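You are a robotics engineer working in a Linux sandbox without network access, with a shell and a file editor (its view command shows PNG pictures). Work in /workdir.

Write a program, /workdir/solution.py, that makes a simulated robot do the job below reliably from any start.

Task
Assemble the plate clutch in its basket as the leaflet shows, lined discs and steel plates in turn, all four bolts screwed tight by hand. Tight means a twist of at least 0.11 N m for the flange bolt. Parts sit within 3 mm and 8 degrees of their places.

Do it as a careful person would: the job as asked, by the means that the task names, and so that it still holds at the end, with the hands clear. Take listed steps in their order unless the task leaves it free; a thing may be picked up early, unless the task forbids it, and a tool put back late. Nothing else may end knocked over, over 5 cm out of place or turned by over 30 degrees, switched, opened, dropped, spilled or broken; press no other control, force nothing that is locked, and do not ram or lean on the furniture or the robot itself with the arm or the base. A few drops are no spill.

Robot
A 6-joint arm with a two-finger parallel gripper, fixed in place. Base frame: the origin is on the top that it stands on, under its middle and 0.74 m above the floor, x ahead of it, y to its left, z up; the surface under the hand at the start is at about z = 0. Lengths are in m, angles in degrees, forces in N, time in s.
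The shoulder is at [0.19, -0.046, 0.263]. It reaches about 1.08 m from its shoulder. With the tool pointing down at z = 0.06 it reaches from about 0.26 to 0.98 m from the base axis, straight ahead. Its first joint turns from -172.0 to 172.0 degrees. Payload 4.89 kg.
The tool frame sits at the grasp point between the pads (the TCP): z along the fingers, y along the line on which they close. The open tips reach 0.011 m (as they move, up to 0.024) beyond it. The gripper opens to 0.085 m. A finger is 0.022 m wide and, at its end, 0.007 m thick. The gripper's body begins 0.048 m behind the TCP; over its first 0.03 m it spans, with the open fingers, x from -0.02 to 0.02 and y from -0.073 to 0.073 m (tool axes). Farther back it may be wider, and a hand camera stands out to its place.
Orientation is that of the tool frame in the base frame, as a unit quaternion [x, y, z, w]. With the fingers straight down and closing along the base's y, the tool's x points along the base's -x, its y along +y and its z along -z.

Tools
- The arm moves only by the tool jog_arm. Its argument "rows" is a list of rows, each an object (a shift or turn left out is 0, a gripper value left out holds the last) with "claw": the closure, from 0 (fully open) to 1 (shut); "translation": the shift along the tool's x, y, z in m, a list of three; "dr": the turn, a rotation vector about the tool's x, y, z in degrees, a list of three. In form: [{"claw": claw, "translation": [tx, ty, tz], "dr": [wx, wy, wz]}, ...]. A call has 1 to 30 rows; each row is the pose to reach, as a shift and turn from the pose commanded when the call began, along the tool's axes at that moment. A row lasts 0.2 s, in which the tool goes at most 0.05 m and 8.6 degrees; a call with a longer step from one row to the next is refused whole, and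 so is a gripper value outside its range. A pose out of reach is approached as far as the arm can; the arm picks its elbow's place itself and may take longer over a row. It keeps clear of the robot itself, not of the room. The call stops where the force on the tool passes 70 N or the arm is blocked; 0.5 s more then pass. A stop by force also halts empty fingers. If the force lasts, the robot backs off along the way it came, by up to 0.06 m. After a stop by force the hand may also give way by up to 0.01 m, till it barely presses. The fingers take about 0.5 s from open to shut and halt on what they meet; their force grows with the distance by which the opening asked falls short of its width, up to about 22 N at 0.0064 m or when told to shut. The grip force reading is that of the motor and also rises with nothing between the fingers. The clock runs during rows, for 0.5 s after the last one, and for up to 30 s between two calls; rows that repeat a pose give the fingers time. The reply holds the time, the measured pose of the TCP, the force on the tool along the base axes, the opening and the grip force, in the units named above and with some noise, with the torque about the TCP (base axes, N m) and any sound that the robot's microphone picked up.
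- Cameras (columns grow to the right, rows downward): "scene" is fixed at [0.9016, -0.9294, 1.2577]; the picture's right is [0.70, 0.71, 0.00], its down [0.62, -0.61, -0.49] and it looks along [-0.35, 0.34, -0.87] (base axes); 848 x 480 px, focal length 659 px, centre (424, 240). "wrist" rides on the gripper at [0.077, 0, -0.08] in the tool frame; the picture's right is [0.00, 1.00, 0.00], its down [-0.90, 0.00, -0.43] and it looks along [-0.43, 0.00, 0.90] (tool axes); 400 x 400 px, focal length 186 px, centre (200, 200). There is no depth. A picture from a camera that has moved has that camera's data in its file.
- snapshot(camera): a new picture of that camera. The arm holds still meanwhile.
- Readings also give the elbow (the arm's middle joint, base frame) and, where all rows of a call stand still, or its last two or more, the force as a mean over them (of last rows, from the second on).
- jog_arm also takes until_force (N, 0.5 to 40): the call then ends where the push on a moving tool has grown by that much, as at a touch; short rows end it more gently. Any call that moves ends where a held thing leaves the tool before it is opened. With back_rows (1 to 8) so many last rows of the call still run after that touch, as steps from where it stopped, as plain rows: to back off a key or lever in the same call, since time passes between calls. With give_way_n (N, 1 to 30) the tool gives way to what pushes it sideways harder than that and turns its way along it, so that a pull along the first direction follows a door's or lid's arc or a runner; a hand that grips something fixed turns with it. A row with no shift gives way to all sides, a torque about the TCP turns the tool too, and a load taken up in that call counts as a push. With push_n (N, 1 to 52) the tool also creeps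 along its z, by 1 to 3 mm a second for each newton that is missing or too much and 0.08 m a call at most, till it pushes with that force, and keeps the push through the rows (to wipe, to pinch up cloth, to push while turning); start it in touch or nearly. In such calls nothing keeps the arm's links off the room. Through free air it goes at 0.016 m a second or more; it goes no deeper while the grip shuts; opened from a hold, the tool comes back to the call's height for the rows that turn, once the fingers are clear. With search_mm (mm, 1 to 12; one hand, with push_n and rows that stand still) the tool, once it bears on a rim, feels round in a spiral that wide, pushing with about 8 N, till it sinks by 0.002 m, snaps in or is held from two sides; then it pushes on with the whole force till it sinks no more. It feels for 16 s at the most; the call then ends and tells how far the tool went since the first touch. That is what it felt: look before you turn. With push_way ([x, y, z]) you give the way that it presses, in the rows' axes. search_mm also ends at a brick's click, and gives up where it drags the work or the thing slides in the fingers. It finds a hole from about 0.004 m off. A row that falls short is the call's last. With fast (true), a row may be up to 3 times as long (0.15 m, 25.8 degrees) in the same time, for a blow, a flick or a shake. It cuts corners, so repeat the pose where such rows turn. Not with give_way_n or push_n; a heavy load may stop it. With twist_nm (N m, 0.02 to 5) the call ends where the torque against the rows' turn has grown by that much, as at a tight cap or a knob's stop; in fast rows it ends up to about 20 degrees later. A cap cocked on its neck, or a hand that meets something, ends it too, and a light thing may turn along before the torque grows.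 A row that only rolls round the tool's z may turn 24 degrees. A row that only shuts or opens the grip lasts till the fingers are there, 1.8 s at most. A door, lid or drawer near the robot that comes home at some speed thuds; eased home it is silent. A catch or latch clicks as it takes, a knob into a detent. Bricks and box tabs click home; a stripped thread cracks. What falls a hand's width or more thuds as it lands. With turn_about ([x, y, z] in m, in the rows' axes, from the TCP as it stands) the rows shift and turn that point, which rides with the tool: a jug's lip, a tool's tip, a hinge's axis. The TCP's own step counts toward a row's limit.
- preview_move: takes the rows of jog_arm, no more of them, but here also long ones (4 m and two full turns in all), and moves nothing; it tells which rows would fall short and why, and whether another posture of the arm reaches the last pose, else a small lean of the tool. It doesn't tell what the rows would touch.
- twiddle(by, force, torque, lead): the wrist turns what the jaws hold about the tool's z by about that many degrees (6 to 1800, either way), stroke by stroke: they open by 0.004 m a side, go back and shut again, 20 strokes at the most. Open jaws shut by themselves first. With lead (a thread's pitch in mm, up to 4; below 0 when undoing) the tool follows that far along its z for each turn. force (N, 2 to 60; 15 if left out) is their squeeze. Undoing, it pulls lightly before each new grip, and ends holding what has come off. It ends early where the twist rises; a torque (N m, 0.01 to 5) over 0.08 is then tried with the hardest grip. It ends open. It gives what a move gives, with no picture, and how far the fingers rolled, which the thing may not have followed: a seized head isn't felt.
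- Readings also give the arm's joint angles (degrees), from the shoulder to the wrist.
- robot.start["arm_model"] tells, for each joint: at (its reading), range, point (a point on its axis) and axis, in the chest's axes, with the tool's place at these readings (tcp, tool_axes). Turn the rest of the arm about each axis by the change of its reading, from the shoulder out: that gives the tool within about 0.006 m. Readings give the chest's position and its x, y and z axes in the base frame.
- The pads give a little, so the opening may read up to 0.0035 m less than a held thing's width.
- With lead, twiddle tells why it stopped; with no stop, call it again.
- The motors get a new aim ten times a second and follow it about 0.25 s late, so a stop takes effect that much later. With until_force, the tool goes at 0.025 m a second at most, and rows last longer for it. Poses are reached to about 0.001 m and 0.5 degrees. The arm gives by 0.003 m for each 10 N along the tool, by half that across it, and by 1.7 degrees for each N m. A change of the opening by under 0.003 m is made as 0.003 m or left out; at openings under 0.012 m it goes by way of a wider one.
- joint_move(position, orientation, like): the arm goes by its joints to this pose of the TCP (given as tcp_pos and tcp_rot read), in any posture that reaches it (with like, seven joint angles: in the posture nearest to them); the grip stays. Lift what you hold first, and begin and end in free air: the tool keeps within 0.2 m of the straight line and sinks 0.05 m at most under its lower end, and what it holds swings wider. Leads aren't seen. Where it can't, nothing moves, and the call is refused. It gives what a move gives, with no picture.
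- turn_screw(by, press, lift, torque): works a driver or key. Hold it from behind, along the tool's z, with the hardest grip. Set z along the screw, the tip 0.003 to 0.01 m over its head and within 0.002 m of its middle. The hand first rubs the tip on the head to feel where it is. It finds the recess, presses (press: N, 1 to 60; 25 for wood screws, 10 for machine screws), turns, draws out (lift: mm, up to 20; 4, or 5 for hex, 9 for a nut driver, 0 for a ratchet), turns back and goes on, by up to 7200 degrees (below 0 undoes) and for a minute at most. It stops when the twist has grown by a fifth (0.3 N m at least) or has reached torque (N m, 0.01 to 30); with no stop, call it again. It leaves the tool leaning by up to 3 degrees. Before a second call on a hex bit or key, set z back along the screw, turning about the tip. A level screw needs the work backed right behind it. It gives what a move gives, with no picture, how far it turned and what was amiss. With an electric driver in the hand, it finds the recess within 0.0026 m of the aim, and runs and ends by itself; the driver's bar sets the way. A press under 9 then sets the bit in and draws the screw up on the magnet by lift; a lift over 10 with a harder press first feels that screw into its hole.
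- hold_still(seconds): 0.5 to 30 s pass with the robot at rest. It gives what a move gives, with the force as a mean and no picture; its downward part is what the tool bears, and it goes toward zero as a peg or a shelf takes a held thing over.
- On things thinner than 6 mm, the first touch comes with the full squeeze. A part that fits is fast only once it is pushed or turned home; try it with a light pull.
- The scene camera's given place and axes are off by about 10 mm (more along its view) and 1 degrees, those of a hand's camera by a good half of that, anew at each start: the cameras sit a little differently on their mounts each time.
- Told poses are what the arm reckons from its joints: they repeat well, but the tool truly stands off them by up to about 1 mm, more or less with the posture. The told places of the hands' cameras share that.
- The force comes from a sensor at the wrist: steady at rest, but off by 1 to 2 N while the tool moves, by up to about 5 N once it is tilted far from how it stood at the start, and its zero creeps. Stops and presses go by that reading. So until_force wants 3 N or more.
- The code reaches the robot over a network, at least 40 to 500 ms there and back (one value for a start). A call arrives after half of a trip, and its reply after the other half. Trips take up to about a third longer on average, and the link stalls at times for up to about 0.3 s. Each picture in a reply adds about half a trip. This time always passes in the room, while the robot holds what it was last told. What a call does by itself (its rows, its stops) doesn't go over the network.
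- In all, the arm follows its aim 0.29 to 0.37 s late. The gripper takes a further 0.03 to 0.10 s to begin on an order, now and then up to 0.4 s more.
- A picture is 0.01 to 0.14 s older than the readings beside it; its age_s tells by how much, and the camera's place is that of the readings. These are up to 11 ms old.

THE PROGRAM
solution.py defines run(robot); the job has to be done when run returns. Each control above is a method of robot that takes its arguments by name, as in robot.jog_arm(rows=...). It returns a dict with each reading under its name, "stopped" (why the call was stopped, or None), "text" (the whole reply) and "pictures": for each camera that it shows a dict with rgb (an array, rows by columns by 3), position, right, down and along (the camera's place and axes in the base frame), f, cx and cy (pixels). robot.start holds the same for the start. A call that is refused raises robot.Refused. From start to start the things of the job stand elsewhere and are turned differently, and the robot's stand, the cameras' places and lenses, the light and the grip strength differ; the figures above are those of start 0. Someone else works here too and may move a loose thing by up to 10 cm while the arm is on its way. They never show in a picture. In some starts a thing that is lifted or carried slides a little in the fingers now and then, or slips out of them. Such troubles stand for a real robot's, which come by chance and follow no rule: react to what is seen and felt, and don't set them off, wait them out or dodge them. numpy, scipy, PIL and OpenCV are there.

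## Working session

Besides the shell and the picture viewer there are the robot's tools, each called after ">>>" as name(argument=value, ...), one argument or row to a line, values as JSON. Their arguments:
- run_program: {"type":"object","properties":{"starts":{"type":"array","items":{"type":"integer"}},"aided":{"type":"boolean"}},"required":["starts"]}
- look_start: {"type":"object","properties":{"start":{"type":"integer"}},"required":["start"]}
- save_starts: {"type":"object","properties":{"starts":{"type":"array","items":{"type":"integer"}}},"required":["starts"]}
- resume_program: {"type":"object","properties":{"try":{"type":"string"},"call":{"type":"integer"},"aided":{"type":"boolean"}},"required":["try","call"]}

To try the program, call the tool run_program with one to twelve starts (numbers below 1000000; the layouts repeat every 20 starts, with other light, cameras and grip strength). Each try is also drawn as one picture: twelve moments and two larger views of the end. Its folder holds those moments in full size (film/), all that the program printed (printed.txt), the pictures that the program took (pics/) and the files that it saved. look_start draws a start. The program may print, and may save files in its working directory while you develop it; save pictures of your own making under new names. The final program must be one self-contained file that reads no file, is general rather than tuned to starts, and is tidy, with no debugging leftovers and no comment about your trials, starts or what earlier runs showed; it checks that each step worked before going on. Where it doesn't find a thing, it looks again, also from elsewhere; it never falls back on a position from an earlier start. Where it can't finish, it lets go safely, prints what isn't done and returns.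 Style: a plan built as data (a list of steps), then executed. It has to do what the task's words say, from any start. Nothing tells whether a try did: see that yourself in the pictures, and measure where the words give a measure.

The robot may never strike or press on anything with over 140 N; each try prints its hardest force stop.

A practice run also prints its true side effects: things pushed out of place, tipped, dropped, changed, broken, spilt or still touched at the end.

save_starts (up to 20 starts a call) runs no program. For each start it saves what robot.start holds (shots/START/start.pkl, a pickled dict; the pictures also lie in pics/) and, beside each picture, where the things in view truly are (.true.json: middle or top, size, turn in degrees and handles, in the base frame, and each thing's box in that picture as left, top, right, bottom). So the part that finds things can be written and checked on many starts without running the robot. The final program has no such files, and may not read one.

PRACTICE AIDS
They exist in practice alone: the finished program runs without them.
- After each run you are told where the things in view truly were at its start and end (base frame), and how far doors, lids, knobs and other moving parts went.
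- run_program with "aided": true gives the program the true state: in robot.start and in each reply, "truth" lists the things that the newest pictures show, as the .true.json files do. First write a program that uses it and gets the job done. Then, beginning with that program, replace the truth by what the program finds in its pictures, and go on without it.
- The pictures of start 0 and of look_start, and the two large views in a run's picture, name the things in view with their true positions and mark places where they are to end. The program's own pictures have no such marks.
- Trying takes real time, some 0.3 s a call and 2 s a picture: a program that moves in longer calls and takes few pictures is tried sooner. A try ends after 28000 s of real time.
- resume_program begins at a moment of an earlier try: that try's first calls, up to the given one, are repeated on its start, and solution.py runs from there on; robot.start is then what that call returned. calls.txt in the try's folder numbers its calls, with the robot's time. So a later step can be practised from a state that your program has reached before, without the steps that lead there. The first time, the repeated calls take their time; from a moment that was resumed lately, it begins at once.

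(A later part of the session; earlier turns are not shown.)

```bash
cd /workdir; cat src/f_grasp.py; cat src/d_arm.py
```

```text
# ---------------------------------------------------------------- ways to take a part

@dataclass(frozen=True)
class Hold:
    """The openings of the fingers in taking a part."""
    before: float
    stages: tuple           # asked in turn, so that the fingers close gently
    held: tuple             # the least and the most that is then read
    after: float            # lets it go
    spread: float = None    # asked last, with the fingertips kept at one height
    brushing: bool = False  # the fingers feel for the floor before they close

    @property
    def width(self):
        return min(OPEN, round(sum(self.held) / 2, 4))


@dataclass(frozen=True, eq=False)
class Option:
    """A frame of the tool that would do, and how awkward it is."""
    frame: Frame
    awkward: float
    hold: Hold = None
    pose: np.ndarray = None     # where the part is then


# The rings are taken from inside by opening the fingers, whose reading then hardly tells whether they hold one.
HOLDS = {WASHER: Hold(0.047, (0.03,), (0.034, 0.041), 0.048),
         CENTRE: Hold(0.038, (0.03, 0.0), (0.024, 0.031), 0.036),
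         DISC: Hold(0.066, (0.085,), (0.083, 0.09), 0.074),
         PLATE: Hold(0.06, (0.066,), (0.075, 0.083), 0.064, 0.078),
         COVER: Hold(0.036, (0.024, 0.0), (0.019, 0.025), 0.032),
         PUSH_PIECE: Hold(0.02, (0.012, 0.008, 0.0), (0.008, 0.0115), 0.018),
         SPRING: Hold(0.026, (0.018, 0.0), (0.0135, 0.018), 0.023),
         BOLT: Hold(0.023, (0.014, 0.0), (0.0118, 0.016), 0.021)}
CORNER_HOLD = Hold(0.045, (0.0405, 0.0365, 0.031), (0.034, 0.041), 0.048, brushing=True)
TCP_OVER_MIDDLE = {CENTRE: 0.012, DISC: 0.0063, PLATE: 0.0128, COVER: 0.03, PUSH_PIECE: 0.0235, SPRING: 0.0234, BOLT: 0.029}
PADS_BEGIN = {PUSH_PIECE: -0.0005, SPRING: -0.003, BOLT: 0.0045}    # along the axis of one that lies
SIDES = np.arange(0.0, 360.0, 15.0)
SKIM = 0.0005               # the fingertips keep this far over the floor


def tips_at(point, side, lean, width):
    """The tool frame that has the middle of its fingertips at the point."""
    frame = Frame.tool(point, side, lean)
    return frame.shifted(-frame.axes.apply([0, 0, fingertip(width)]))


def skimming(frame, width, floor):
    """The frame moved along the fingers till their lowest corner just clears the floor."""
    lowest = frame.apply(box((-0.011, 0.011), (0.0,), (fingertip(width),)))[:, Z].min()
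    way = frame.axes.apply(UP)
    return frame.shifted(way * (floor + SKIM - lowest) / way[Z])


def off_floor(frame, width, floor):
    """The frame, drawn back if the fingertips would meet the floor."""
    return max(frame, skimming(frame, width, floor), key=lambda tool: tool.place[Z])


def washer_grasps(thing, floor):
    """It is pinched across a level diameter. One that lies flat is too thin for the rounded ends of the fingers, but
    the corners of leaning fingers get hold of it."""
    pose, axis, hold, sides = thing.pose, thing.axis, HOLDS[WASHER], range(0, 360, 5)
    if pose[Z] > floor + 0.004:
        for side, lean, shift in product(sides, (0, 12, -12, 24, -24), (0, 0.005, -0.005)):
            frame = tips_at(pose[:3] + shift * heading(side) - 0.006 * UP, side, lean, hold.width)
            slope, skew = np.degrees(np.arcsin([axis @ heading(side), axis @ heading(side + 90)]))
            if -55 < lean - slope < 20 and abs(skew) < 14:
                yield Option(off_floor(frame, hold.width, floor),
                             (abs(lean) + abs(lean - slope)) / 24 + abs(shift) / 0.005 + abs(skew) / 6, hold)
    else:
        for side, lean, shift in product(sides, (-45, -38, -52), (0.0005, -0.0015, -0.003)):
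            frame = Frame.tool([*pose[:2], floor + SKIM] + shift * heading(side), side, lean)
            yield Option(frame.shifted(-frame.axes.apply([-0.011, 0, fingertip(hold.width)])),
                         abs(lean + 45) / 14 + abs(shift) / 0.002, CORNER_HOLD)


def fitting_grasps(thing, floor):
    """The grasps from which a part can go straight to its place."""
    part, pose, hold = thing.part, thing.pose, HOLDS[thing.part]
    if part is WASHER:
        yield from washer_grasps(thing, floor)
    elif isinstance(part, Flat):
        for side in SIDES[::6] if part is CENTRE else SIDES:
            yield Option(Frame.of(pose) * Frame.tool(TCP_OVER_MIDDLE[part] * UP, side), 0.0, hold)
    elif thing.upright:
        for side, lean, shift in product(SIDES, (0, 15, -15, 25, -25), (0, 0.005, -0.005)):
            height = TCP_OVER_MIDDLE[part] - fingertip(hold.width) + 0.007 * np.sin(np.radians(abs(lean)))
            yield Option(tips_at(pose[:3] + height * UP + shift * heading(side), side, lean, hold.width),
                         abs(lean) / 15 + abs(shift) / 0.005, hold)
    elif thing.axis[Z] > -0.9:
        for end, twist, lean in product((1, -1) if part is SPRING else (1,), (0, 8, -8), (8, 0)):
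            axis = end * thing.axis
            slope = -np.degrees(np.arcsin(axis[Z]))
            begin = pose[:3] + axis * (PADS_BEGIN[part] + 0.006 * np.sin(np.radians(abs(slope - lean))))
            frame = Frame.tool(begin, bearing(axis) + twist, lean)
            if slope - lean < 13:
                yield Option(skimming(frame.shifted(frame.axes.apply([0.011, 0, 0])), hold.width, floor),
                             abs(twist) / 8 + abs(lean - np.clip(slope + 8, 0, 8)) / 8, hold)


def shifting_grasps(thing, floor):
    """The grasps that only serve to lay a part down at a better spot."""
    part, pose = thing.part, thing.pose
    if part in RINGS:
        hold = Hold(0.034, (0.02, 0.0), (0.011, 0.021), 0.03)
        for angle, turn, lean in product(SIDES, (90, -90), (0, 20, -20, 27, -27)):
            tips = placed((part.bore + 0.06) / 2 * heading(angle) - 0.006 * UP, pose)
            frame = tips_at(tips, pose[YAW] + angle + turn, lean, hold.width)
            yield Option(off_floor(frame, hold.width, floor), abs(lean) / 15, hold)
    elif isinstance(part, Turned) and not thing.upright:
        rims = placed(part.rims, pose) - pose[:3]
        highest = pose[Z] + rims[..., Z].max() - 0.0035 - floor
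        for turn, lean, shift in product(SIDES, (0, 15, -15, 25, -25), (0, 0.006, -0.006)):
            ahead, aside = heading(pose[YAW] + turn), heading(pose[YAW] + turn + 90.0)
            across = rims @ aside
            size = round(float(np.ptp(across)), 3)
            hold = Hold(size + 0.006, (size, 0.0), (0.005, size + 0.003), size + 0.007)
            frame = Frame.tool(pose[:3] + shift * ahead + (across.max() + across.min()) / 2 * aside, bearing(ahead), lean)
            awkward = abs(lean) / 10 + abs(shift) / 0.006 + abs(wrap(turn, 90.0)) / 15
            for rise in np.arange(0.0, max(0.001, highest - 0.011 * np.sin(np.radians(abs(lean)))), 0.0025):
                yield Option(skimming(frame, hold.width, floor + rise), awkward + rise / 0.003, hold)


def clearance(frame, widths, solids, floor):
    """How near the hand comes to the solids, up to 0.01 m; below 0 if it meets them or the floor."""
    points = frame.apply(np.vstack([hand_points(width) for width in widths]))
    if points[:, Z].min() < floor + 0.0002:
        return -1.0
    solids = solids[(beside(frame.place, solids) < 0.35) & (solids[:, Z] > points[:, Z].min() - 0.01)]
    rooms = [0.01]
    for layer in np.array_split(points[np.argsort(points[:, Z])], 8):
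        middle = layer.mean(axis=0)
        near = ((solids[:, Z] > layer[0, Z] - 0.01)
                & (beside(middle, solids) < np.linalg.norm(layer - middle, axis=1).max() + 0.01))
        if near.any():
            rooms.append(gaps(layer, solids[near]).min())
    return float(min(rooms))


def in_hand(part, pose, tool):
    """A part's frame in the tool's, once the fingers have drawn what they grip to their middle."""
    frame = tool.inv() * Frame.of(pose)
    if isinstance(part, Flat):
        return frame if abs(frame.place[Y]) > 0.01 else frame.shifted([0, -frame.place[Y], 0])
    x, y, z = frame.axes.apply(UP)
    if abs(y) > 0.3:
        return frame
    x, z = (-x, -z) if part is SPRING and x < z else (x, z)
    return Frame(frame.place * [1, 0, 1], Rot.from_euler('y', np.arctan2(x, z)))


# ---------------------------------------------------------------- the arm

OPEN = 0.085
CRUISE = 0.165              # the TCP's height for crossing the bench
CAMERA_OFFSET = 0.077
ROW_SHIFT, ROW_TURN, ROW_ROLL = 0.045, 8.2, 23.9
WRIST_LIMIT = 165.0
COLUMN = np.array([0.06, 0.0, 0.0])     # on the axis of the first joint


class Trouble(Exception):
    """Something did not go as planned; the step may be tried again."""


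class Slip(Trouble):
    """The part has left the fingers."""


def claw(width):
    return float(np.clip(1 - width / OPEN, 0, 1))


class Arm:
    """Moves the tool through frames given in the base frame, and keeps the latest reading."""

    def __init__(self, robot):
        self.robot, self.reading = robot, robot.start
        self.aim = self.tool

    @property
    def tool(self):
        return Frame(np.array(self.reading['tcp_pos'], float), Rot.from_quat(self.reading['tcp_rot']))

    @property
    def width(self):
        return float(self.reading['width'])

    @property
    def wrist(self):
        return float(self.reading['joint angles'][-1])

    def row(self, frame, width=None):
        change = self.aim.inv() * frame
        row = dict(translation=change.place.tolist(), dr=change.axes.as_rotvec(degrees=True).tolist())
        return row if width is None else dict(row, claw=claw(width))

    def jog(self, rows, **options):
        """Runs the rows and keeps track of the commanded pose. Returns why they were stopped, if they were."""
        start = self.aim
        end = start * Frame(np.array(rows[-1].get('translation', [0.0] * 3)),
                            Rot.from_rotvec(rows[-1].get('dr', [0.0] * 3), degrees=True))
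        self.reading = self.robot.jog_arm(rows=rows, **options)
        stopped, way = self.reading['stopped'], end.place - start.place
        if stopped and "row's line" in self.reading['text']:
            self.aim = start.toward(end, (self.tool.place - start.place) @ way / max(way @ way, 1e-12))
        elif stopped or 'push_n' in options:
            self.aim = self.tool
        elif 'out of reach' in self.reading['text']:
            self.aim = self.tool
            raise Trouble('the arm fell short of a pose')
        else:
            self.aim = end
        if stopped and 'left the tool' in stopped:
            raise Slip('the part slipped out of the fingers')
        return stopped

    def move(self, *stops, width=None, step=ROW_SHIFT, settle=0):
        """Goes through free air by these frames. Once it has settled for some rows, it reckons from where it stands."""
        path = [self.aim]
        for stop in stops:
            last = path[-1]
            count = int(np.ceil(max(np.linalg.norm(stop.place - last.place) / step, last.angle_to(stop) / ROW_TURN) - 0.02))
            if count and len(path) > 1 and unit(last.place - path[-2].place) @ unit(stop.place - last.place) < 0.7:
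                path.append(last)
            path += [last.toward(stop, (k + 1) / count) for k in range(count)]
        path = (path[1:] or [stops[-1]]) + [stops[-1]] * settle
        while path:
            count = next((k for k, frame in enumerate(path) if k == 30 or self.aim.angle_to(frame) > 170), len(path))
            stopped = self.jog([self.row(frame, width) for frame in path[:count]])
            if stopped:
                raise Trouble(f'the arm was stopped ({stopped})')
            path = path[count:]
        if settle:
            self.aim = self.tool

    def may_reach(self, target):
        """A quick guess at `reaches`: the wrist keeps off the arm's column and within its range."""
        least = np.interp(target.place[Z], (0.06, 0.12, 0.15, 0.19), (0.283, 0.258, 0.232, 0.215))
        return apart(target.apply([0, 0, -0.24]), COLUMN) > least and self.way_round(target) is not None

    def way_round(self, target):
        """The turn about the vertical that leads to the target within the wrist's range, or None."""
        def shoulder(place):
            arm = place - COLUMN
            return bearing(arm) - np.degrees(np.arcsin(min(1.0, 0.133 / np.hypot(*arm[:2]))))

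        def wrist_place(frame):
            return frame.apply([0, 0, -0.24])

        wrist = self.wrist + wrap(shoulder(wrist_place(target)) - shoulder(wrist_place(self.aim)))
        end = wrap(wrist - (target.side - self.aim.side))
        return wrist - end if abs(end) <= WRIST_LIMIT + 5 else None

    def route(self, target, height=CRUISE):
        """The stops on the way to the target: up, across with the fingers pointing down, and down again."""
        turn = self.way_round(target)
        if turn is None:
            raise Trouble('the wrist cannot turn that far')
        start, end = (frame.at_height(max(frame.place[Z], height)) for frame in (self.aim, target))
        shares = np.linspace(0, 1, 2 + int(abs(turn) / 60))
        across = [Frame.tool(start.toward(end, share).place, start.side + share * turn) for share in shares]
        return [start] + across[start.tilt < 30:len(across) - (end.tilt < 30)] + [end, target]

    def travel(self, target, width=None, height=CRUISE):
        """Crosses the bench to the target, changing the opening only once it is up."""
        first, *rest = self.route(target, height)
        if width is not None and self.aim.place[Z] < height - 0.03:
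            self.move(first)
        self.move(first, *rest, width=width, settle=2)

    def reaches(self, target):
        rows = [self.row(frame) for frame in self.route(target)]
        for last, row in zip(rows, rows[1:]):
            turn = np.array(row['dr'])
            row['dr'] = min(turn, turn - 360 * unit(turn), key=lambda same: np.linalg.norm(same - last['dr'])).tolist()
        return 'fall short' not in self.robot.preview_move(rows=rows)['text']

    def lower(self, target, step, force, way=UP):
        """Comes down along this line to the target, in steps of this length. Returns whether it met something."""
        def above():
            return target.shifted(way * (self.aim.place[Z] - target.place[Z]) / way[Z])

        if apart(above().place, self.aim.place) > 0.0006 or target.angle_to(self.aim) > 1.0:
            self.move(above())
        while self.aim.place[Z] > target.place[Z] + 0.0003:
            start = above()
            count = int(np.ceil((start.place[Z] - target.place[Z]) / step))
            rows = [self.row(start.toward(target, (k + 1) / count)) for k in range(min(count, 30))]
            if self.jog(rows, until_force=force):
                return True
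            if count <= 30:
                break
        return False

    def rise(self, height=CRUISE):
        """Goes straight up, slowly at first."""
        self.move(self.aim.at_height(max(height, self.aim.place[Z])), step=0.025)

    def grip(self, *widths):
        """Moves the fingers to these openings in turn. A part that they only nudge on the way has not slipped."""
        for width in widths:
            try:
                self.jog([dict(claw=claw(width))] * 2)
            except Slip:
                self.jog([dict(claw=claw(width))] * 2)

    def spread(self, width):
        """Moves the fingers to this opening while their tips stay at one height."""
        widths = np.linspace(min(self.width, OPEN), width, 4)[[1, 2, 3, 3]]
        self.jog([self.row(self.aim.shifted((fingertip(step) - fingertip(min(self.width, OPEN))) * UP), step)
                  for step in widths])

    def let_go(self, width):
        """Lets go by moving the fingers to this opening. Their tips come no lower."""
        if width < self.width:
            with suppress(Slip):
                self.spread(width)
        if abs(self.width - width) > 0.003:
            self.grip(width)

    def press(self, force, **options):
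        """Presses straight down with this force."""
        self.jog([dict(translation=[0, 0, 0])] * 5, push_n=force, push_way=self.aim.axes.inv().apply(-UP).tolist(),
                 **options)


class Eyes:
    """The hand camera."""

    def __init__(self, arm):
        self.arm, self.mount, self.white = arm, np.zeros(6), np.ones(3)

    def snap(self):
        picture = self.arm.robot.snapshot(camera='wrist')['pictures']['wrist']
        return View(picture, (self.arm.tool, self.arm.width), self.mount, self.white)

    def look(self, frame, width=None):
        """A picture from this frame of the tool, which has to be clear of everything on the bench."""
        self.arm.travel(frame, width, min(CRUISE, max(frame.place[Z], 0.14)))
        return self.snap()

    def look_down(self, point, height, side=0.0, width=None):
        """A picture with the camera as nearly over the point as the arm can get, and the TCP at this height."""
        out = (point[:3] - CAMERA_OFFSET * heading(side) - COLUMN) * [1, 1, 0]
        place = COLUMN + unit(out) * max(np.linalg.norm(out), 0.265) + height * UP
        return self.look(Frame.tool(place, side), width)

    def find_basket(self):
        """Finds the board from afar, then calibrates the camera's mount and colours on the empty basket."""
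        arm = self.arm
        arm.move(arm.aim.at_height(max(arm.aim.place[Z], 0.36)), width=OPEN)
        basket, sureness = find_board(View(arm.robot.start['pictures']['scene']))
        for angle in (0, -45, 45, -90, 90):
            if sureness > 0.25:
                break
            wrist = self.look(Frame.tool(0.45 * heading(angle) + 0.42 * UP, angle + 90.0))
            scene = View(arm.robot.snapshot(camera='scene')['pictures']['scene'])
            basket, sureness = max(find_board(wrist), find_board(scene), key=lambda found: found[1])
        else:
            raise Trouble('the board with the basket is not to be seen')
        ahead = basket[YAW]
        arm.move(*arm.route(Frame.tool(placed([0.03, 0, 0.33], basket), ahead + 180.0), 0.33))
        views = [self.look(Frame.tool(placed([0.03, 0, 0.21], basket), ahead + 180.0))]
        basket = scan(BASKET, basket, views, 0.06, 0.002, heights=np.arange(-0.012, 0.013, 0.006))[0] * [1, 1, 0, 1, 1, 1]
        for side, back, height in ((180, 0.0, 0.115), (90, 0.0, 0.115), (0, 0.0, 0.115), (0, 0.04, 0.14)):
            frame = Frame.tool(basket[:3] - back * heading(ahead + side) + height * UP, ahead + side)
            arm.move(*arm.route(frame, 0.115), settle=1)
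            views.append(self.snap())
        self.mount, basket = calibrate(views, basket)
        if score(BASKET, basket, views)[0] < 0.5:
            raise Trouble('the basket does not look as it should')
        floor = placed(np.vstack([arc(radius, 0.045)[:, :3] for radius in (0.022, 0.028, 0.033)]), basket)
        grey = np.median(np.vstack([sample(view.rgb, view.project(floor)) for view in views[1:]]), axis=0)
        self.white = grey / grey.mean()
        return basket
```

```bash
cd /workdir; cat src/a_head.py src/b_parts.py; cat dev/wrap.py
```

```text
"""Assembles the plate clutch: washer, splined centre, discs and plates in turn, push piece, cover, springs, bolts.

The scene camera finds the board. The hand camera is calibrated on the basket and then measures every part by
fitting its known edges. Lengths are in m and angles in degrees. The pose of a part is [x, y, z, yaw, pitch, roll]
of its middle in the base frame.
"""
from contextlib import suppress
from dataclasses import dataclass
from functools import cache, cached_property
from itertools import product

import cv2
import numpy as np
from scipy.optimize import least_squares
from scipy.spatial.transform import Rotation as Rot

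X, Y, Z, YAW, PITCH, ROLL = range(6)
UP = np.array([0.0, 0.0, 1.0])


# ---------------------------------------------------------------- geometry

def heading(angle):
    """The level unit vector that points at this angle."""
    return np.array([np.cos(np.radians(angle)), np.sin(np.radians(angle)), 0.0])


def unit(vector):
    return vector / (np.linalg.norm(vector) + 1e-12)


def bearing(vector):
    return float(np.degrees(np.arctan2(vector[1], vector[0])))


def wrap(angle, period=360.0):
    return (angle + period / 2) % period - period / 2


def apart(a, b):
    """The level distance between two points or poses."""
    return float(np.hypot(a[X] - b[X], a[Y] - b[Y]))


def axes_of(pose):
    return Rot.from_euler('ZYX', pose[YAW:], degrees=True)


def placed(points, pose):
    """Points of a part, in the base frame."""
    return np.asarray(points) @ axes_of(pose).as_matrix().T + pose[:3]


@dataclass(frozen=True, eq=False)
class Frame:
    """The place and axes of the tool or of a part."""
    place: np.ndarray
    axes: Rot

    @staticmethod
    def of(pose):
        return Frame(np.array(pose[:3], float), axes_of(pose))

    @staticmethod
    def tool(place, side, lean=0.0):
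        """Fingers down, the hand camera toward the bearing `side`; a positive lean lays the wrist over to that side."""
        return Frame(np.array(place, float), Rot.from_euler('ZY', [side + 180.0, 180.0 - lean], degrees=True))

    @property
    def pose(self):
        (xx, _, _), (xy, _, _), (xz, yz, zz) = self.axes.as_matrix()
        return np.append(self.place, np.degrees([np.arctan2(xy, xx), np.arctan2(-xz, np.hypot(xx, xy)),
                                                 np.arctan2(yz, zz)]))

    @property
    def side(self):
        return bearing(self.axes.apply([0, 1, 0])) + 90.0

    @property
    def tilt(self):
        """How far its z axis is off the vertical."""
        return float(np.degrees(np.arccos(min(1.0, abs(self.axes.apply(UP)[Z])))))

    def __mul__(self, other):
        return Frame(self.apply(other.place), self.axes * other.axes)

    def inv(self):
        return Frame(-self.axes.inv().apply(self.place), self.axes.inv())

    def apply(self, points):
        return self.axes.apply(points) + self.place

    def shifted(self, shift):
        return Frame(self.place + shift, self.axes)

    def at_height(self, z):
        return self.shifted((z - self.place[Z]) * UP)

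    def turned(self, angle):
        return Frame(self.place, Rot.from_euler('z', angle, degrees=True) * self.axes)

    def toward(self, other, share):
        return Frame(self.place + share * (other.place - self.place),
                     self.axes * Rot.from_rotvec(share * (self.axes.inv() * other.axes).as_rotvec()))

    def angle_to(self, other):
        return float(np.degrees((self.axes.inv() * other.axes).magnitude()))


def fingertip(width):
    """How far the fingertips reach beyond the TCP at this opening."""
    return float(np.sqrt(0.0576 ** 2 - (width / 2 - 0.0054) ** 2) - 0.0331)


def box(xs, ys, zs):
    return np.array(list(product(xs, ys, zs)), float)


def gripper_hulls(width):
    """The corners of convex pieces that make up the gripper, in the tool frame."""
    end, gap = fingertip(width), width / 2
    pad = box((-0.011, 0.011), (gap, gap + 0.007), (end,))
    back = box((-0.011, 0.011), (gap, gap + 0.014), (end - 0.012, end - 0.038))
    inner = [box((-0.0195, 0.0195), (gap + 0.001, gap + 0.014), (end - 0.039,)),
             box((-0.0195, 0.0195), (0.006, 0.022), (-0.078,))]
    outer = [box((-0.0135, 0.0135), (gap + 0.01, gap + 0.03), (end - 0.044,)),
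             box((-0.0135, 0.0135), (0.04, 0.048 + 0.6 * gap), (-0.065, -0.078))]
    pieces = [np.vstack(piece) for piece in ([pad, back], inner, outer)]
    body = np.vstack([box((-0.02, 0.02), (-0.035, 0.035), (-0.048,)), box((-0.038, 0.038), (-0.038, 0.038), (-0.08,))])
    return pieces + [piece * [1, -1, 1] for piece in pieces] + [body]


@cache
def hand_points(width):
    """Points all over the gripper, its camera and the wrist, in the tool frame."""
    hulls = gripper_hulls(width) + [box((0.03, 0.1), (-0.045, 0.045), (-0.06, -0.1)),
                                    box((-0.042, 0.042), (-0.042, 0.042), (-0.1, -0.3))]
    between = [hull[:, None] * share + hull * (1 - share) for hull in hulls for share in (0.25, 0.5)]
    return np.unique(np.vstack([points.reshape(-1, 3) for points in between]).round(4), axis=0)


# ---------------------------------------------------------------- the parts

def arc(radius, z, start=0.0, end=360.0, at=(0.0, 0.0)):
    """Edge points (place and direction) along a level arc."""
    count = max(2, round(np.radians(end - start) * np.sqrt(radius / 0.0005)))
    angle = np.radians(start + (np.arange(count) + 0.5) * (end - start) / count)
    cos, sin = np.cos(angle), np.sin(angle)
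    return np.column_stack([at[0] + radius * cos, at[1] + radius * sin, 0 * cos + z, -sin, cos, 0 * cos])


def line(start, end, count):
    """Edge points (place and direction) along a straight line."""
    start, way = np.array(start, float), np.subtract(end, start)
    places = start + np.outer((np.arange(count) + 0.5) / count, way)
    return np.hstack([places, np.tile(way / np.linalg.norm(way), (count, 1))])


def sides(inner, outer, half_width, z, count=2):
    """Both sides of a radial bar or slot."""
    return np.vstack([line((inner, y, z), (outer, y, z), count) for y in (-half_width, half_width)])


def around(count, *edges, phase=0.0):
    """Copies of the edges, evenly spaced round the axis."""
    flat = np.vstack(edges).reshape(-1, 3)
    turns = [Rot.from_euler('z', phase + 360.0 * k / count, degrees=True) for k in range(count)]
    return np.vstack([turn.apply(flat).reshape(-1, 6) for turn in turns])


@dataclass(frozen=True, eq=False)
class Flat:
    """A part that is known by the sharp edges of its upper faces."""
    name: str
    circles: tuple = ()     # (radius, z) of the edges that are the same at any turn, the outermost first
    marks: tuple = ()       # its other edges
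    period: float = 360.0   # it looks the same after this turn
    bore: float = 0.0
    radius: float = 0.0
    height: float = 0.0
    profile: tuple = ()     # (inner radius, outer radius, top) of each step, if it is not just a ring

    @cached_property
    def edges(self):
        return np.vstack([arc(*circle) for circle in self.circles] + list(self.marks))

    @cached_property
    def outline(self):
        return Flat(self.name, self.circles)

    @property
    def turning(self):
        """The entries of its pose that tell its turn: none for a plain round part."""
        return (YAW,) if self.period < 360 else ()

    def turns(self, span, step):
        return np.arange(-span, span + step / 2, step) if self.turning else (0.0,)


@dataclass(frozen=True, eq=False)
class Turned:
    """A small round part that is known by its colour and its silhouette."""
    name: str
    steps: tuple            # (bottom, top, radius) of each cylinder
    colour: str
    shade: int              # -1 if it is darker than the board, 1 if it is lighter
    pitches: tuple          # at which it can rest on a level surface

    @cached_property
    def rims(self):
        angles = np.radians(np.arange(0, 360, 22.5))
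        return np.array([[(radius * np.cos(angle), radius * np.sin(angle), z) for z in ends for angle in angles]
                         for *ends, radius in self.steps])

    @property
    def height(self):
        return 2 * self.steps[-1][1]

    @property
    def centroid(self):
        """The middle of its silhouette from the side, along its axis."""
        bottom, top, radius = np.transpose(self.steps)
        return float(np.average((bottom + top) / 2, weights=(top - bottom) * radius))

    def drop(self, pitch):
        """How far its lowest point lies under its middle."""
        return float(-placed(self.rims, [0, 0, 0, 0, pitch, 0])[..., Z].min())


def solid(x, y, half_x, half_y, top, yaw=0.0):
    """An upright block that stands on the table."""
    return np.array([x, y, top, yaw, half_x, half_y, 0.0, -1.0])


def cylinder(place, radius, top, bore=0.0):
    """An upright solid that is round, and hollow if it has a bore."""
    return np.array([place[X], place[Y], top, 0.0, 0.0, 0.0, radius, bore or -1.0])


def beside(points, solids):
    """How far each point lies beside each solid, in plan (below 0 inside)."""
    x, y, _, yaw, half_x, half_y, radius, bore = np.transpose(solids)
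    dx, dy = points[..., X, None] - x, points[..., Y, None] - y
    cos, sin = np.cos(np.radians(yaw)), np.sin(np.radians(yaw))
    u, v = abs(dx * cos + dy * sin) - half_x, abs(dy * cos - dx * sin) - half_y
    outside = np.hypot(np.maximum(u, 0), np.maximum(v, 0)) + np.minimum(np.maximum(u, v), 0) - radius
    return np.maximum(outside, bore - np.hypot(dx, dy))


def gaps(points, solids):
    """How far each point is from the nearest solid (below 0 inside)."""
    level, above = beside(points, solids), points[..., Z, None] - solids[:, Z]
    return (np.hypot(np.maximum(level, 0), np.maximum(above, 0)) + np.minimum(np.maximum(level, above), 0)).min(axis=-1)


# The board and its fittings, measured from the basket's axis along the board's edges.
BOARD_TOP = 0.012
BOARD = solid(0.075, 0.0, 0.17, 0.43, BOARD_TOP)
STANDS = [(x, y) for x in (-0.01, 0.16) for y in (-0.355, -0.211, 0.211, 0.355) if x < 0 or y < 0.3]
STAND_TOP = 0.024
RIDGE = solid(0.2, 0.035, 0.024, 0.004, 0.02)
POST_CIRCLE, BASKET_FLOOR, SHAFT_TOP, CENTRE_RIM = 0.0265, 0.0455, 0.0677, 0.074
POST_BEARINGS = (135.0, 225.0, 45.0, 315.0)     # those come first that a level hand gets at worst
LEDGES = [BOARD, solid(0, 0, 0.074, 0.074, 0.022), solid(0.026, 0.11, 0.093, 0.011, 0.027),
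          solid(0.2, 0.105, 0.012, 0.012, 0.0265), cylinder((0, 0), 0.067, BASKET_FLOOR),
          cylinder((0, 0), 0.0105, SHAFT_TOP), cylinder((0, 0), 0.067, 0.081, 0.0625)]
FITTINGS = (LEDGES[1:] + [RIDGE, cylinder((0, 0), 0.074, 0.044)]
            + [cylinder((x, -0.11), 0.0045, 0.022) for x in (-0.067, -0.019, 0.029, 0.077)]
            + [solid(*(0.052 * heading(angle))[:2] + stand, 0.014, 0.0055, STAND_TOP, angle)
               for stand in STANDS for angle in (60, 180, 300)])

POST_END = np.vstack([arc(radius, 0.02, at=(POST_CIRCLE, 0)) for radius in (0.0027, 0.00465)])
BASKET = Flat('basket', ((0.008, SHAFT_TOP), (0.003, SHAFT_TOP)),
              (around(8, arc(0.063, 0.08, 9, 36), arc(0.0664, 0.08, 9, 36), arc(0.0035, BASKET_FLOOR, at=(0.04, 0))),),
              45.0)
WASHER = Flat('centre washer', ((0.019, 0.0), (0.011, 0.0)), bore=0.011, radius=0.019, height=0.002)
CENTRE = Flat('splined centre', ((0.0598, -0.0164), (0.042, 0.0057), (0.039, 0.0057), (0.0136, -0.0025)),
              (around(4, POST_END, phase=45.0),), 90.0, radius=0.06, height=0.04,
              profile=((0, 0.06, -0.016), (0.039, 0.0455, 0.006), (0, 0.0136, -0.0025)))
DISC = Flat('lined disc', ((0.0464, 0.0005),),
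            (around(24, sides(0.05, 0.056, 0.0011, 0.001, 1)),
             around(8, arc(0.06, 0.0005, 8, 37), sides(0.061, 0.066, 0.006, 0.0005),
                    line((0.066, -0.005, 0.0005), (0.066, 0.005, 0.0005), 3))),
            45.0, bore=0.0464, radius=0.0665, height=0.003)
PLATE = Flat('steel plate', ((0.0597, 0.0003),),
             (around(20, arc(0.0455, 0.0, -3, 3), arc(0.0425, 0.0, 6, 12), sides(0.043, 0.045, 0.0033, 0.0, 1)),),
             18.0, bore=0.0425, radius=0.06, height=0.002)
COVER = Flat('spring cover', ((0.0598, -0.001), (0.0496, 0.0045), (0.0105, 0.014), (0.005, 0.014)),
             (around(4, arc(0.0085, 0.0045, at=(POST_CIRCLE, 0)), phase=45.0),
              around(4, sides(0.017, 0.044, 0.0013, 0.006, 5))),
             90.0, radius=0.06, height=0.029, profile=((0, 0.06, -0.001), (0, 0.05, 0.006), (0, 0.0105, 0.0145)))
PUSH_PIECE = Turned('push piece', ((-0.0175, -0.0055, 0.00275), (-0.0055, -0.0025, 0.009), (-0.0025, 0.0175, 0.005)),
                    'grey', -1, (0.0, 103.0, 63.0, 180.0))
SPRING = Turned('spring', ((-0.015, 0.015, 0.008),), 'blue', 0, (0.0, 90.0))
BOLT = Turned('flange bolt', ((-0.013, 0.001, 0.003), (0.001, 0.003, 0.009), (0.003, 0.013, 0.007)),
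              'grey', 1, (0.0, 106.0, 67.0, 180.0))
WHOLE_CLUTCH = Turned('clutch', ((0.03, 0.082, 0.068), (0.082, 0.108, 0.036)), 'grey', 0, ())
RINGS = (DISC, PLATE)
KIT = {WASHER: 1, CENTRE: 1, DISC: 4, PLATE: 3, PUSH_PIECE: 1, COVER: 1, SPRING: 4, BOLT: 4}
RESTS = {WASHER: [RIDGE[:3]], **{part: [(*stand, STAND_TOP) for stand in STANDS] for part in RINGS}}
SOCKETS = {BOLT: [(x, 0.11, 0.026) for x in (-0.047, 0.001, 0.049, 0.097)], PUSH_PIECE: [(0.2, 0.105, 0.032)]}




import pickle as _pk, time as _tm, traceback as _tb
_LOG = open('log.txt', 'w', buffering=1)
_print = print
def log(*a): _print(*a, file=_LOG)
def print(*a): log('PRINT', *a); _print(*a)
np.set_printoptions(suppress=True, linewidth=250, precision=1)
_NM={'centre washer':WASHER,'splined centre':CENTRE,'lined disc':DISC,'toothed steel plate':PLATE,'spring cover':COVER,'push piece':PUSH_PIECE,'blue spring':SPRING,'flange bolt':BOLT}
def _p(pose): return None if pose is None else np.array(pose,float) * [1000, 1000, 1000, 1, 1, 1]
class Spy:
    truth = None
    def __init__(s, robot):
        s.robot = robot; s.start = robot.start; s.Refused = robot.Refused; s.n = 0; s.last = robot.start
    def __getattr__(s, name):
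        def call(**kw):
            s.n += 1
            r = getattr(s.robot, name)(**kw)
            if name == 'snapshot':
                pic = dict(r['pictures'][kw['camera']]); Spy.truth = r.get('truth')
                pic.update({k: s.last[k] for k in ('tcp_pos', 'tcp_rot', 'width')}, truth=r.get('truth'))
                _pk.dump(pic, open(f'p{s.n:03d}.pkl', 'wb')); log(s.n, 'SNAP')
            elif name == 'preview_move': log(s.n, 'preview', r['text'][:110].replace('\n', ' '))
            else:
                s.last = r
                std = ('time','tcp_pos','tcp_rot','ft_force','wrist_torque','width','grasp_force','joint angles','elbow','joints allow','chest','mean force')
                extra = [l[:70] for l in r['text'].split('\n') if not l.startswith(std)]
                f = Frame(np.array(r['tcp_pos']), Rot.from_quat(r['tcp_rot']))
                log(s.n, 't%.0f' % r['time'], len(kw.get('rows', [])), *[f'{k[:5]}={v}' for k, v in kw.items() if k not in ('rows', 'push_way')], (f.place * 1000).round(1), 's%.0f l%.0f' % (wrap(f.side), f.tilt), 'j%.0f' % r['joint angles'][-1], 'F', r['ft_force'], 'Tz', r['wrist_torque'][2], 'w%.1f' % (r['width'] * 1000), 'g%.0f' % r['grasp_force'], *extra)
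            return r
        return call
def _err(part, pose):
    ts = [t for t in Spy.truth or [] if _NM.get(t['name']) is part]
    if not ts or pose is None: return ''
    t = min(ts, key=lambda t: np.linalg.norm(t['centre'] - pose[:3]))
    return f"err {(pose[:3] - t['centre']) * 1000} yaw {wrap(pose[YAW] - t['yaw'], getattr(part, 'period', 360)):.1f} tilt {t['tilt']}"
def _hook(cls, name, before=None, after=None):
    old = getattr(cls, name)
    def new(self, *a, **k):
        if before: before(self, *a, **k)
        r = old(self, *a, **k)
        if after: after(self, r, *a, **k)
        return r
    setattr(cls, name, new)
def _things(b): return ' | '.join(f'{t.part.name[-6:]} {_p(t.pose)[:5].round().astype(int).tolist()} {t.sureness:.2f}' for t in b.things)
_hook(Eyes, 'find_basket', after=lambda s, r: log('# CAL', s.mount * 1000, _p(r)))
_hook(Hand, 'survey', lambda s, xs, ys: log('# survey', len(xs)), lambda s, r, *a: log('# things', _things(s.bench)))
_hook(Hand, 'search_basket', lambda s, p: log('# search basket'), lambda s, r, p: log('# astray', [(_p(t.pose), round(t.sureness, 2), _err(p, t.pose)) for t in s.astray(p)], [(t['centre'], t['tilt']) for t in Spy.truth or [] if _NM.get(t['name']) is p and s.bench.in_basket(t['centre'])]))
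_hook(Hand, 'look_closely', lambda s, p: log('# closely', p[:3] * 1000), lambda s, r, p: log('# near', [(t.part.name, _p(t.pose), round(t.sureness, 2), _err(t.part, t.pose)) for t in s.bench.things if apart(t.pose, p) < 0.04]))
_hook(Hand, 'take', lambda s, t, o: log('# take', t.part.name, _p(t.pose), 'awk %.1f' % o.awkward, 'side %.0f tilt %.0f' % (wrap(o.frame.side), o.frame.tilt), 'room %.1f' % (1000 * clearance(o.frame, (o.hold.before,), s.bench.solids(s.bench.under(t), t), 0))))
_hook(Bench, 'confirm', after=lambda s, r, t, v: log('# confirm', _p(r), _err(t.part, r)))
_hook(Hand, 'measure_held', lambda s: setattr(s, '_was', (s.arm.tool * s.held.frame).pose), lambda s, r: log('# held', _p((s.arm.tool * s.held.frame).pose - s._was), _err(s.held.part, (s.arm.tool * s.held.frame).pose)))
def _peek(s):
    if s.held and isinstance(s.held.part, Turned) and getattr(s, '_peek', False):
        s._peek = False; s.eyes.snap(); pose = (s.arm.tool * s.held.frame).pose
        log('# small held', _p(pose), _err(s.held.part, pose))
_hook(Hand, 'check_hold', after=lambda s, r: _peek(s))
_hook(Hand, 'insert', lambda s, *a: setattr(s, '_peek', Spy.truth is not None))
_hook(Hand, 'abandon', lambda s: log('# abandon'))
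_hook(Job, 'coax', lambda s, r: log('# coax'))
_hook(Hand, 'lay_down', lambda s: log('# lay down'))
_hook(Hand, 'insert', lambda s, *a: log('# insert', s.held.part.name, _p(s.held.frame.pose)), lambda s, r, *a: log('# inserted'))
_hook(Job, 'measure_posts', after=lambda s, r, v: log('# centre', _p(s.centre), _err(CENTRE, s.centre), s.filled))
_hook(Job, 'tighten', after=lambda s, r: log('# tight', r))
_perform, _run = perform, run
def perform(job, step, troubles):
    log('#### STEP', step.name, job.arm.robot.n)
    _save(job, step)
    check = step.check
    def checked(job, step):
        r = check(job, step)
        log('# check', r, [(t['centre'], t['tilt']) for t in Spy.truth or [] if _NM.get(t['name']) is step.part and job.bench.in_basket(t['centre'])], [_p(t.pose) for t in job.bench.things if job.bench.in_basket(t.pose)] if job.bench else '')
        return r
    return _perform(job, Step(step.name, step.action, checked, step.part, step.height, step.count), troubles)
_PARTS = [WASHER, CENTRE, DISC, PLATE, COVER, PUSH_PIECE, SPRING, BOLT]
def _save(job, step):
    b = job.bench
    if b is None: return
    _pk.dump(dict(step=step.name, call=job.arm.robot.n, mount=job.eyes.mount, white=job.eyes.white, basket=b.basket, top=b.top, walls=b.walls, fittings=b.fittings, ledges=b.ledges, home=[(_PARTS.index(t.part), t.pose) for t in b.home], loose=[b.loose[p] for p in _PARTS],
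                  things=[(_PARTS.index(t.part), t.pose, t.sureness) for t in b.things], stale=job.stale, centre=job.centre, sprung=job.sprung, bolted=job.bolted),
             open(f'state{[s.name for s in PLAN].index(step.name):02d}.pkl', 'wb'))
def _load(job, f):
    d = _pk.load(open(f, 'rb')); b = job.bench = Bench(d['basket']); job.eyes.mount, job.eyes.white = d['mount'], d['white']
    b.top, b.walls, b.fittings = d['top'], d['walls'], d['fittings']; b.ledges = d['ledges']; b.home = [Thing(_PARTS[k], p) for k, p in d['home']]; b.loose = dict(zip(_PARTS, d['loose'])); b.things = [Thing(_PARTS[k], p, s) for k, p, s in d['things']]
    job.stale, job.centre, job.sprung, job.bolted = d['stale'], d['centre'], d['sprung'], d['bolted']; job.filled = set(job.bolted)
    return [s.name for s in PLAN].index(d['step'])
RESUME, UNTIL = None, 99
def run(robot):
    global PLAN
    try:
        robot = Spy(robot)
        job, troubles = Job(robot), (Trouble, robot.Refused)
        first = _load(job, RESUME) if RESUME else 0
        left = list(PLAN)[first:UNTIL]
        while left and perform(job, left[0], troubles): left.pop(0)
        try: job.stand_clear()
        except troubles as t: print('standing clear', t)
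        print('LEFT', [s.name for s in left][:1], 'time', job.arm.reading['time'])
    except Exception:
        log(_tb.format_exc()); print('CRASH', _tb.format_exc()[-300:])
```

```bash
cd /workdir; cat src/e_bench.py
```

```text
# ---------------------------------------------------------------- what lies where

MAP = np.arange(-0.6, 0.6, 0.003)       # the grid round the basket that the bench is mapped on
PATTERNS = [(Flat('grooves', marks=(around(37, line((0.05, 0, 0), (0.056, 0, 0), 1)),)), (DISC,)),
            (Flat('rim', marks=(arc(0.06, 0.0)[::2],)), (PLATE, COVER, CENTRE)),
            (Flat('rim', marks=(arc(0.019, 0.0)[::2],)), (WASHER,))]
PLAIN_TO_SEE = 0.62                     # the score of a flat part that truly lies as it was fitted


@dataclass(eq=False)
class Thing:
    """A loose part, where it was last seen and how surely."""
    part: object
    pose: np.ndarray
    sureness: float = 1.0

    @property
    def axis(self):
        return axes_of(self.pose).apply(UP)

    @property
    def upright(self):
        return self.axis[Z] > 0.9

    @property
    def lowest(self):
        flat = isinstance(self.part, Flat)
        return self.pose[Z] - (self.part.height / 2 if flat else self.part.drop(self.pose[PITCH]))

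    def solids(self):
        part, slope = self.part, np.hypot(*self.axis[:2])

        def step(point, radius, bore=0.0):
            middle = placed(point, self.pose)
            return cylinder(middle, radius, middle[Z] + radius * slope, bore)

        if isinstance(part, Turned):
            return [step(along * UP, radius) for *ends, radius in part.steps for along in np.linspace(*ends, 3)]
        posts = [step(POST_CIRCLE * heading(angle) + 0.0205 * UP, 0.0047) for angle in POST_BEARINGS if part is CENTRE]
        return posts + [step(top * UP, outer, inner)
                        for inner, outer, top in part.profile or ((part.bore, part.radius, part.height / 2),)]

    def paint(self, mask, view, floor=0.0):
        """Fills the pixels that it covers in this view, as far as it stands over the floor."""
        def fill(image, points, value):
            points = np.maximum(placed(points, self.pose), [-np.inf, -np.inf, floor])
            corners = np.rint(view.project(points)).clip(-3000, 3000).astype(np.int32)
            cv2.fillConvexPoly(image, cv2.convexHull(corners), value)

        own = np.zeros_like(mask)
        if isinstance(self.part, Turned):
            for rims in self.part.rims:
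                fill(own, rims, 1)
        else:
            low = -self.part.height / 2
            fill(own, np.vstack([self.part.edges, arc(self.part.radius, low)])[:, :3], 1)
            if self.part.bore:
                fill(own, arc(self.part.bore - 0.001, 0.0)[:, :3], 0)
        mask |= cv2.dilate(own, disc(2))


def nearest(views, point, count=3):
    """The views that show the point best."""
    return sorted(views, key=lambda view: (not view.shows(point), np.linalg.norm(view.position - point[:3])
                                           + apart(view.position, point)))[:count]


def judged(part, pose, views):
    """A flat thing and how surely the views show it. Where its edges are not telling enough, its colour counts."""
    sureness = float(score(part, pose, views)[0])
    if part is WASHER:
        face = placed(arc(0.015, 0.0)[:, :3], pose)
        sureness *= float(np.max([sample(view.colours['grey'], view.project(face)) for view in views], axis=0).mean())
    elif part in (DISC, PLATE, PLATE.outline):
        red, green, _ = np.median(sample(views[0].rgb, views[0].project(placed(arc(0.053, 0.0)[:, :3], pose))), axis=0)
        sureness *= (red > 1.09 * green) == (part is DISC)
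    return Thing(part, pose, sureness)


def surest(things):
    return max(things, key=lambda thing: thing.sureness)


def freedoms(pose):
    """What is left open about a small part's pose: one that stands has only its place."""
    return (X, Y, Z, YAW, PITCH) if 20 < pose[PITCH] < 160 else (X, Y)


class Bench:
    """The board with its fittings, the loose parts on and round it, and whatever stands behind it."""

    def __init__(self, basket):
        self.basket, self.things, self.top, self.walls = basket, [], None, None
        self.ledges, self.fittings = self.on_board(LEDGES), self.on_board(FITTINGS)
        self.loose, self.home = dict(KIT), []

    def on_board(self, solids):
        solids = np.array(solids)
        solids[:, :3] = placed(solids[:, :3], self.basket)
        solids[:, YAW] += self.basket[YAW]
        return solids

    def fix(self, thing):
        """Notes a part that is home as one more thing to keep clear of."""
        self.fittings = np.vstack([self.fittings, thing.solids()])
        if isinstance(thing.part, Flat):
            self.ledges = np.vstack([self.ledges, thing.solids()])
        self.home.append(thing)
        self.loose[thing.part] -= 1
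        self.things = [other for other in self.things if self.loose[other.part]]

    def floor(self, point):
        """The height of the surface at this point."""
        return float(np.max(self.ledges[:, Z] * (beside(point[:3], self.ledges) < 0)))

    @property
    def fill(self):
        """The height up to which the basket is filled."""
        return self.floor(placed([0.048, 0, 0], self.basket))

    def floors(self, point):
        """The heights of the surfaces that a thing at about this point may rest on."""
        return {self.floor(point[:3] + radius * heading(angle)) for radius in (0, 0.008) for angle in range(0, 360, 45)}

    def under(self, thing):
        """The height of the surface that bears the thing."""
        if isinstance(thing.part, Flat) and self.in_basket(thing.pose):
            return self.fill
        return max(self.floor(thing.pose), min(self.floors(thing.pose), key=lambda floor: abs(floor - thing.lowest)))

    def in_basket(self, point):
        return apart(point, self.basket) < 0.068

    def solids(self, floor=0.0, without=None):
        """Everything that stands higher than the floor."""
        solids = np.vstack([self.ledges[:1], self.fittings, self.walls]
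                           + [thing.solids() for thing in self.things if thing is not without])
        return solids[solids[:, Z] > floor + 0.0005]

    def map_table(self, views):
        """Maps the open top, and what stands behind the board as steps that rise from where the top ends."""
        points = placed(box(MAP, MAP, (0.0,)), self.basket).reshape(len(MAP), len(MAP), 3)
        green = np.max([sample(view.colours['green'] * view.clear, view.project(points)) for view in views], axis=0)
        top = (green > 0.5) | (beside(points, self.ledges[:1])[..., 0] < 0.003)
        top = cv2.morphologyEx(top.astype(np.uint8), cv2.MORPH_OPEN, disc(1))
        top = cv2.morphologyEx(top, cv2.MORPH_CLOSE, disc(9))
        self.top = cv2.erode(top, disc(1))
        behind = np.flatnonzero(MAP < 0)[::-1]
        ends = MAP[behind[top[behind].argmin(axis=0)]]
        self.walls = self.on_board([solid(x - 0.012 * k - 0.05, y, 0.05, 0.01, 0.008 + 0.02 * k)
                                    for x, y in zip(ends[::6], MAP[::6]) if abs(y) < 0.44 for k in range(8)])

    def on_top(self, points):
        """Whether these points lie over the open top, outside the basket."""
        local = Frame.of(self.basket).inv().apply(points[..., :3])
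        cells = np.rint((local[..., :2] - MAP[0]) / (MAP[1] - MAP[0])).clip(0, len(MAP) - 1).astype(int)
        return (self.top[cells[..., X], cells[..., Y]] > 0) & (np.hypot(local[..., X], local[..., Y]) > 0.068)

    def refresh(self, views, middle=None, radius=np.inf):
        """Replaces what is known within the radius of the middle by what these views show there."""
        middle = self.basket if middle is None else middle

        def within(points):
            return (np.linalg.norm(points[..., :2] - middle[:2], axis=-1) < radius) & self.on_top(points)

        self.things = [thing for thing in self.things if apart(thing.pose, middle) > radius or self.in_basket(thing.pose)]
        self.find_flat(views, within)
        for colour, parts in (('blue', (SPRING,)), ('grey', (BOLT, PUSH_PIECE))):
            self.find_small([part for part in parts if self.loose[part]], colour,
                            {view: self.hidden(view, colour) for view in views}, within, BOARD_TOP)

    def missing(self, part):
        """Whether a loose part of this kind is not plainly accounted for."""
        return sum(thing.part is part and thing.sureness > PLAIN_TO_SEE for thing in self.things) < self.loose[part]

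    def find_flat(self, views, within):
        """Looks for patterns that are the same at any turn and tries the parts that show them, level ones first."""
        grid = placed(box(MAP, MAP, (0.0,)), self.basket)
        grid = grid[within(grid)]
        for fitter, (pattern, parts), z in product((self.fit_level, self.fit_leaning), PATTERNS, (0.0235, 0.015)):
            if not any(map(self.missing, parts)):
                continue
            peaks = pattern_scores(pattern, views, grid + z * UP)
            for _ in range(3 + sum(self.loose[part] for part in parts)):
                for thing in self.things:
                    if thing.part in parts and thing.sureness > PLAIN_TO_SEE:
                        peaks[np.linalg.norm(grid[:, :2] - thing.pose[:2], axis=1) < thing.part.radius] = 0
                wanted = list(filter(self.missing, parts))
                if not wanted or peaks.max(initial=0) < 0.25:
                    break
                point = grid[peaks.argmax()] + z * UP
                near = nearest(views, point, 2)
                self.note(surest(judged(part, fitter(part, point - part.circles[0][1] * UP, near), near)
                                 for part in wanted))
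                peaks[np.linalg.norm(grid[:, :2] - point[:2], axis=1) < 0.012] = 0

    def note(self, found):
        """Adds a flat thing that is borne out, unless one that takes up the same room fits as well."""
        rivals = [thing for thing in self.things if isinstance(thing.part, Flat)
                  and apart(thing.pose, found.pose) < min(thing.part.radius, found.part.radius)
                  and (thing.part is WASHER) == (found.part is WASHER)]
        if found.sureness > max([0.48] + [rival.sureness + 0.04 for rival in rivals]):
            self.things = [thing for thing in self.things if thing not in rivals] + [found]

    def fit_level(self, part, point, views):
        pose = scan(part, np.array([*point, self.basket[YAW], 0, 0]), views, 0.006 if part is DISC else 0.004, 0.002,
                    part.turns(part.period / 2, 3.0 if part in RINGS else 5.0), (-0.003, 0.0, 0.003))[0]
        level = self.rested(part, fit(part, pose, views, (X, Y, Z) + part.turning, (3.0, 1.5)), views)
        return plainer(part, level, fit(part, pose, views, (X, Y, Z, PITCH, ROLL) + part.turning, (4, 3, 1.5)), views)

    @staticmethod
    def fit_leaning(part, point, views):
        return fit_slanted(part, point, views, 0.008, np.arange(-0.008, 0.021, 0.004))

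    @staticmethod
    def rested(part, pose, views):
        """The pose of a level flat part, set exactly on the surface that it seems to lie on."""
        heights = part.height / 2 + np.array([0.0, BOARD_TOP, RIDGE[Z] if part is WASHER else STAND_TOP, BASKET_FLOOR])
        height = heights[np.argmin(abs(heights - pose[Z]))]
        if abs(height - pose[Z]) > 0.004:
            return pose
        return fit(part, [pose[X], pose[Y], height, pose[YAW], 0, 0], views, (X, Y) + part.turning, (2.0, 1.5))

    def find_astray(self, part, views):
        """Looks for a part that lies in or on the basket but is not home."""
        floor = self.fill
        if isinstance(part, Flat):
            heights = np.arange(floor + 0.001, 0.09, 0.004) - part.circles[0][1]
            pose = fit_slanted(part, self.basket, views, 0.044 if part is WASHER else 0.016, heights)
            if part is WASHER and Frame.of(pose).tilt < 8:
                pose = self.rested(part, pose, views)
            thing = judged(part, pose, views)
            if thing.sureness > (0.2 if part in RINGS else 0.48) and pose[Z] > floor - 0.003:
                self.things.append(thing)
        elif part in (SPRING, BOLT):
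            hidden = {view: np.zeros(view.clear.shape, np.uint8) for view in views}
            for view, thing in product(views, [thing for thing in self.home if thing.part is part]):
                thing.paint(hidden[view], view, floor)
            self.find_small([part], 'blue' if part is SPRING else 'zinc', hidden, self.in_basket, floor)

    def hidden(self, view, colour, without=None):
        """1 where the view cannot tell whether a small part of this colour is there."""
        mask = view.bulk.copy()
        for thing in self.things:
            if isinstance(thing.part, Flat):
                thing.paint(mask, view)
        if colour == 'blue':
            mask[cv2.dilate(view.colours['blue'], disc(1)) > 0.3] = 0
        for thing in self.things + [Thing(WHOLE_CLUTCH, self.basket)]:
            if isinstance(thing.part, Turned) and thing is not without:
                thing.paint(mask, view)
        return mask

    def find_small(self, parts, colour, hidden, within, level):
        """Explains the blobs of a colour one by one, those seen from straight above first. `hidden` is by view."""
        views, tried = list(hidden), []
        while parts:
            blobs = [(view, pixel, point) for view in views for pixel, point in self.blobs(view, colour, hidden[view], level)
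                     if within(point) and all(apart(point, other) > 0.012 for other in tried)
                     and apart(point, view.position) < 0.8 * view.position[Z]]
            if not blobs:
                break
            view, pixel, point = min(blobs, key=lambda blob: apart(blob[2], blob[0].position) / blob[0].position[Z])
            tried.append(point)
            patches = [Patch(other, point, colour, hidden[other]) for other in nearest(views, point)]
            thing = self.try_small(parts, view, pixel, patches, level)
            known = any(apart(thing.pose, other.pose) < 0.008 for other in self.things if other.part in parts)
            if thing.sureness > 0.5 and not known and (self.on_top(thing.pose) or within(thing.pose)):
                self.things.append(thing)
                for other in views:
                    thing.paint(hidden[other], other)

    @staticmethod
    def blobs(view, colour, hidden, level):
        """The pixels and rough places of the patches of this colour that are as big as a small part."""
        mask = ((view.colours[colour] * view.clear > 0.6) & (hidden == 0)).astype(np.uint8)
        _, _, boxes, middles = cv2.connectedComponentsWithStats(cv2.morphologyEx(mask, cv2.MORPH_OPEN, disc(1)))
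        points = view.ground(middles, level + 0.01)
        depths = (points - view.position) @ view.axes[:, 2]
        areas = boxes[:, cv2.CC_STAT_AREA] * (depths / view.picture['f']) ** 2
        whole = (boxes[:, :2].min(axis=1) > 5) & (boxes[:, :2] + boxes[:, 2:4] < np.subtract(mask.shape[::-1], 5)).all(axis=1)
        keep = (areas > 7e-5) & (areas < 1.5e-3) & (depths > 0) & whole
        return zip(middles[keep], points[keep])

    def confirm(self, thing, view):
        """The pose of a thing, refined in a view from close by; None if it is not there any more."""
        part, pose = thing.part, thing.pose
        if isinstance(part, Flat):
            pose = scan(part, pose, [view], 0.002, 0.001, part.turns(4, 1))[0]
            pose = fit(part, pose, [view], (X, Y) + part.turning, (2.0, 1.5))
            return pose if score(part, pose, [view])[0] > 0.45 else None
        patch, floor = Patch(view, pose, part.colour, self.hidden(view, part.colour, thing)), self.under(thing)
        if patch.in_sight(part, pose, floor) < 0.5:
            return pose
        pose = fit_silhouette(part, pose, [patch], floor, (X, Y))[0]
        if likeness(part, pose, [patch], floor) < 0.5 or apart(pose, thing.pose) > (0.003 if thing.upright else 0.004):
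            return None
        return pose if thing.upright else thing.pose       # the end of one that lies mirrors the board in this view

    def try_small(self, parts, view, pixel, patches, level):
        """The small part and pose, at about this level, that explain the blob at this pixel best."""
        shade = np.clip(np.mean([patch.shade() for patch in patches]) + 0.03, -0.3, 0.3)
        floors = self.floors(view.ground(pixel, level - 0.004)) | self.floors(view.ground(pixel, level + 0.012))
        floors.add(min(*floors, level))
        guesses = []
        for part in parts:
            for pitch, floor in product(part.pitches, floors):
                yaws = range(0, 360, 20) if 0 < pitch < 180 else (0,)
                guesses.append((part, floor, [np.array([0, 0, floor + part.drop(pitch), yaw, pitch, 0]) for yaw in yaws]))
            for socket in placed(np.reshape(SOCKETS.get(part, []), (-1, 3)), self.basket):
                if apart(socket, view.ground(pixel, socket[Z] + 0.008)) < 0.008:
                    guesses.append((part, self.floor(socket), [np.array([0, 0, socket[Z], 0, 0, 0])]))
        rough = []
        for part, floor, poses in guesses:
            for pose in poses:
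                centroid = placed([0, 0, part.centroid], pose)
                pose[:2] = (view.ground(pixel, centroid[Z]) - centroid)[:2]
            costs = [sum((patch.misfit(part, pose, floor) ** 2).sum() for patch in patches) for pose in poses]
            rough.append((min(costs) * np.exp(-1.5 * shade * part.shade), part, floor, poses[np.argmin(costs)]))
        fine = [(*fit_silhouette(part, pose, patches, floor, freedoms(pose)), part, floor)
                for _, part, floor, pose in sorted(rough, key=lambda guess: guess[0])[:4]]
        pose, _, part, floor = min(fine, key=lambda guess: guess[1] * np.exp(-1.5 * shade * guess[2].shade))
        return Thing(part, pose, likeness(part, pose, patches, floor))
```

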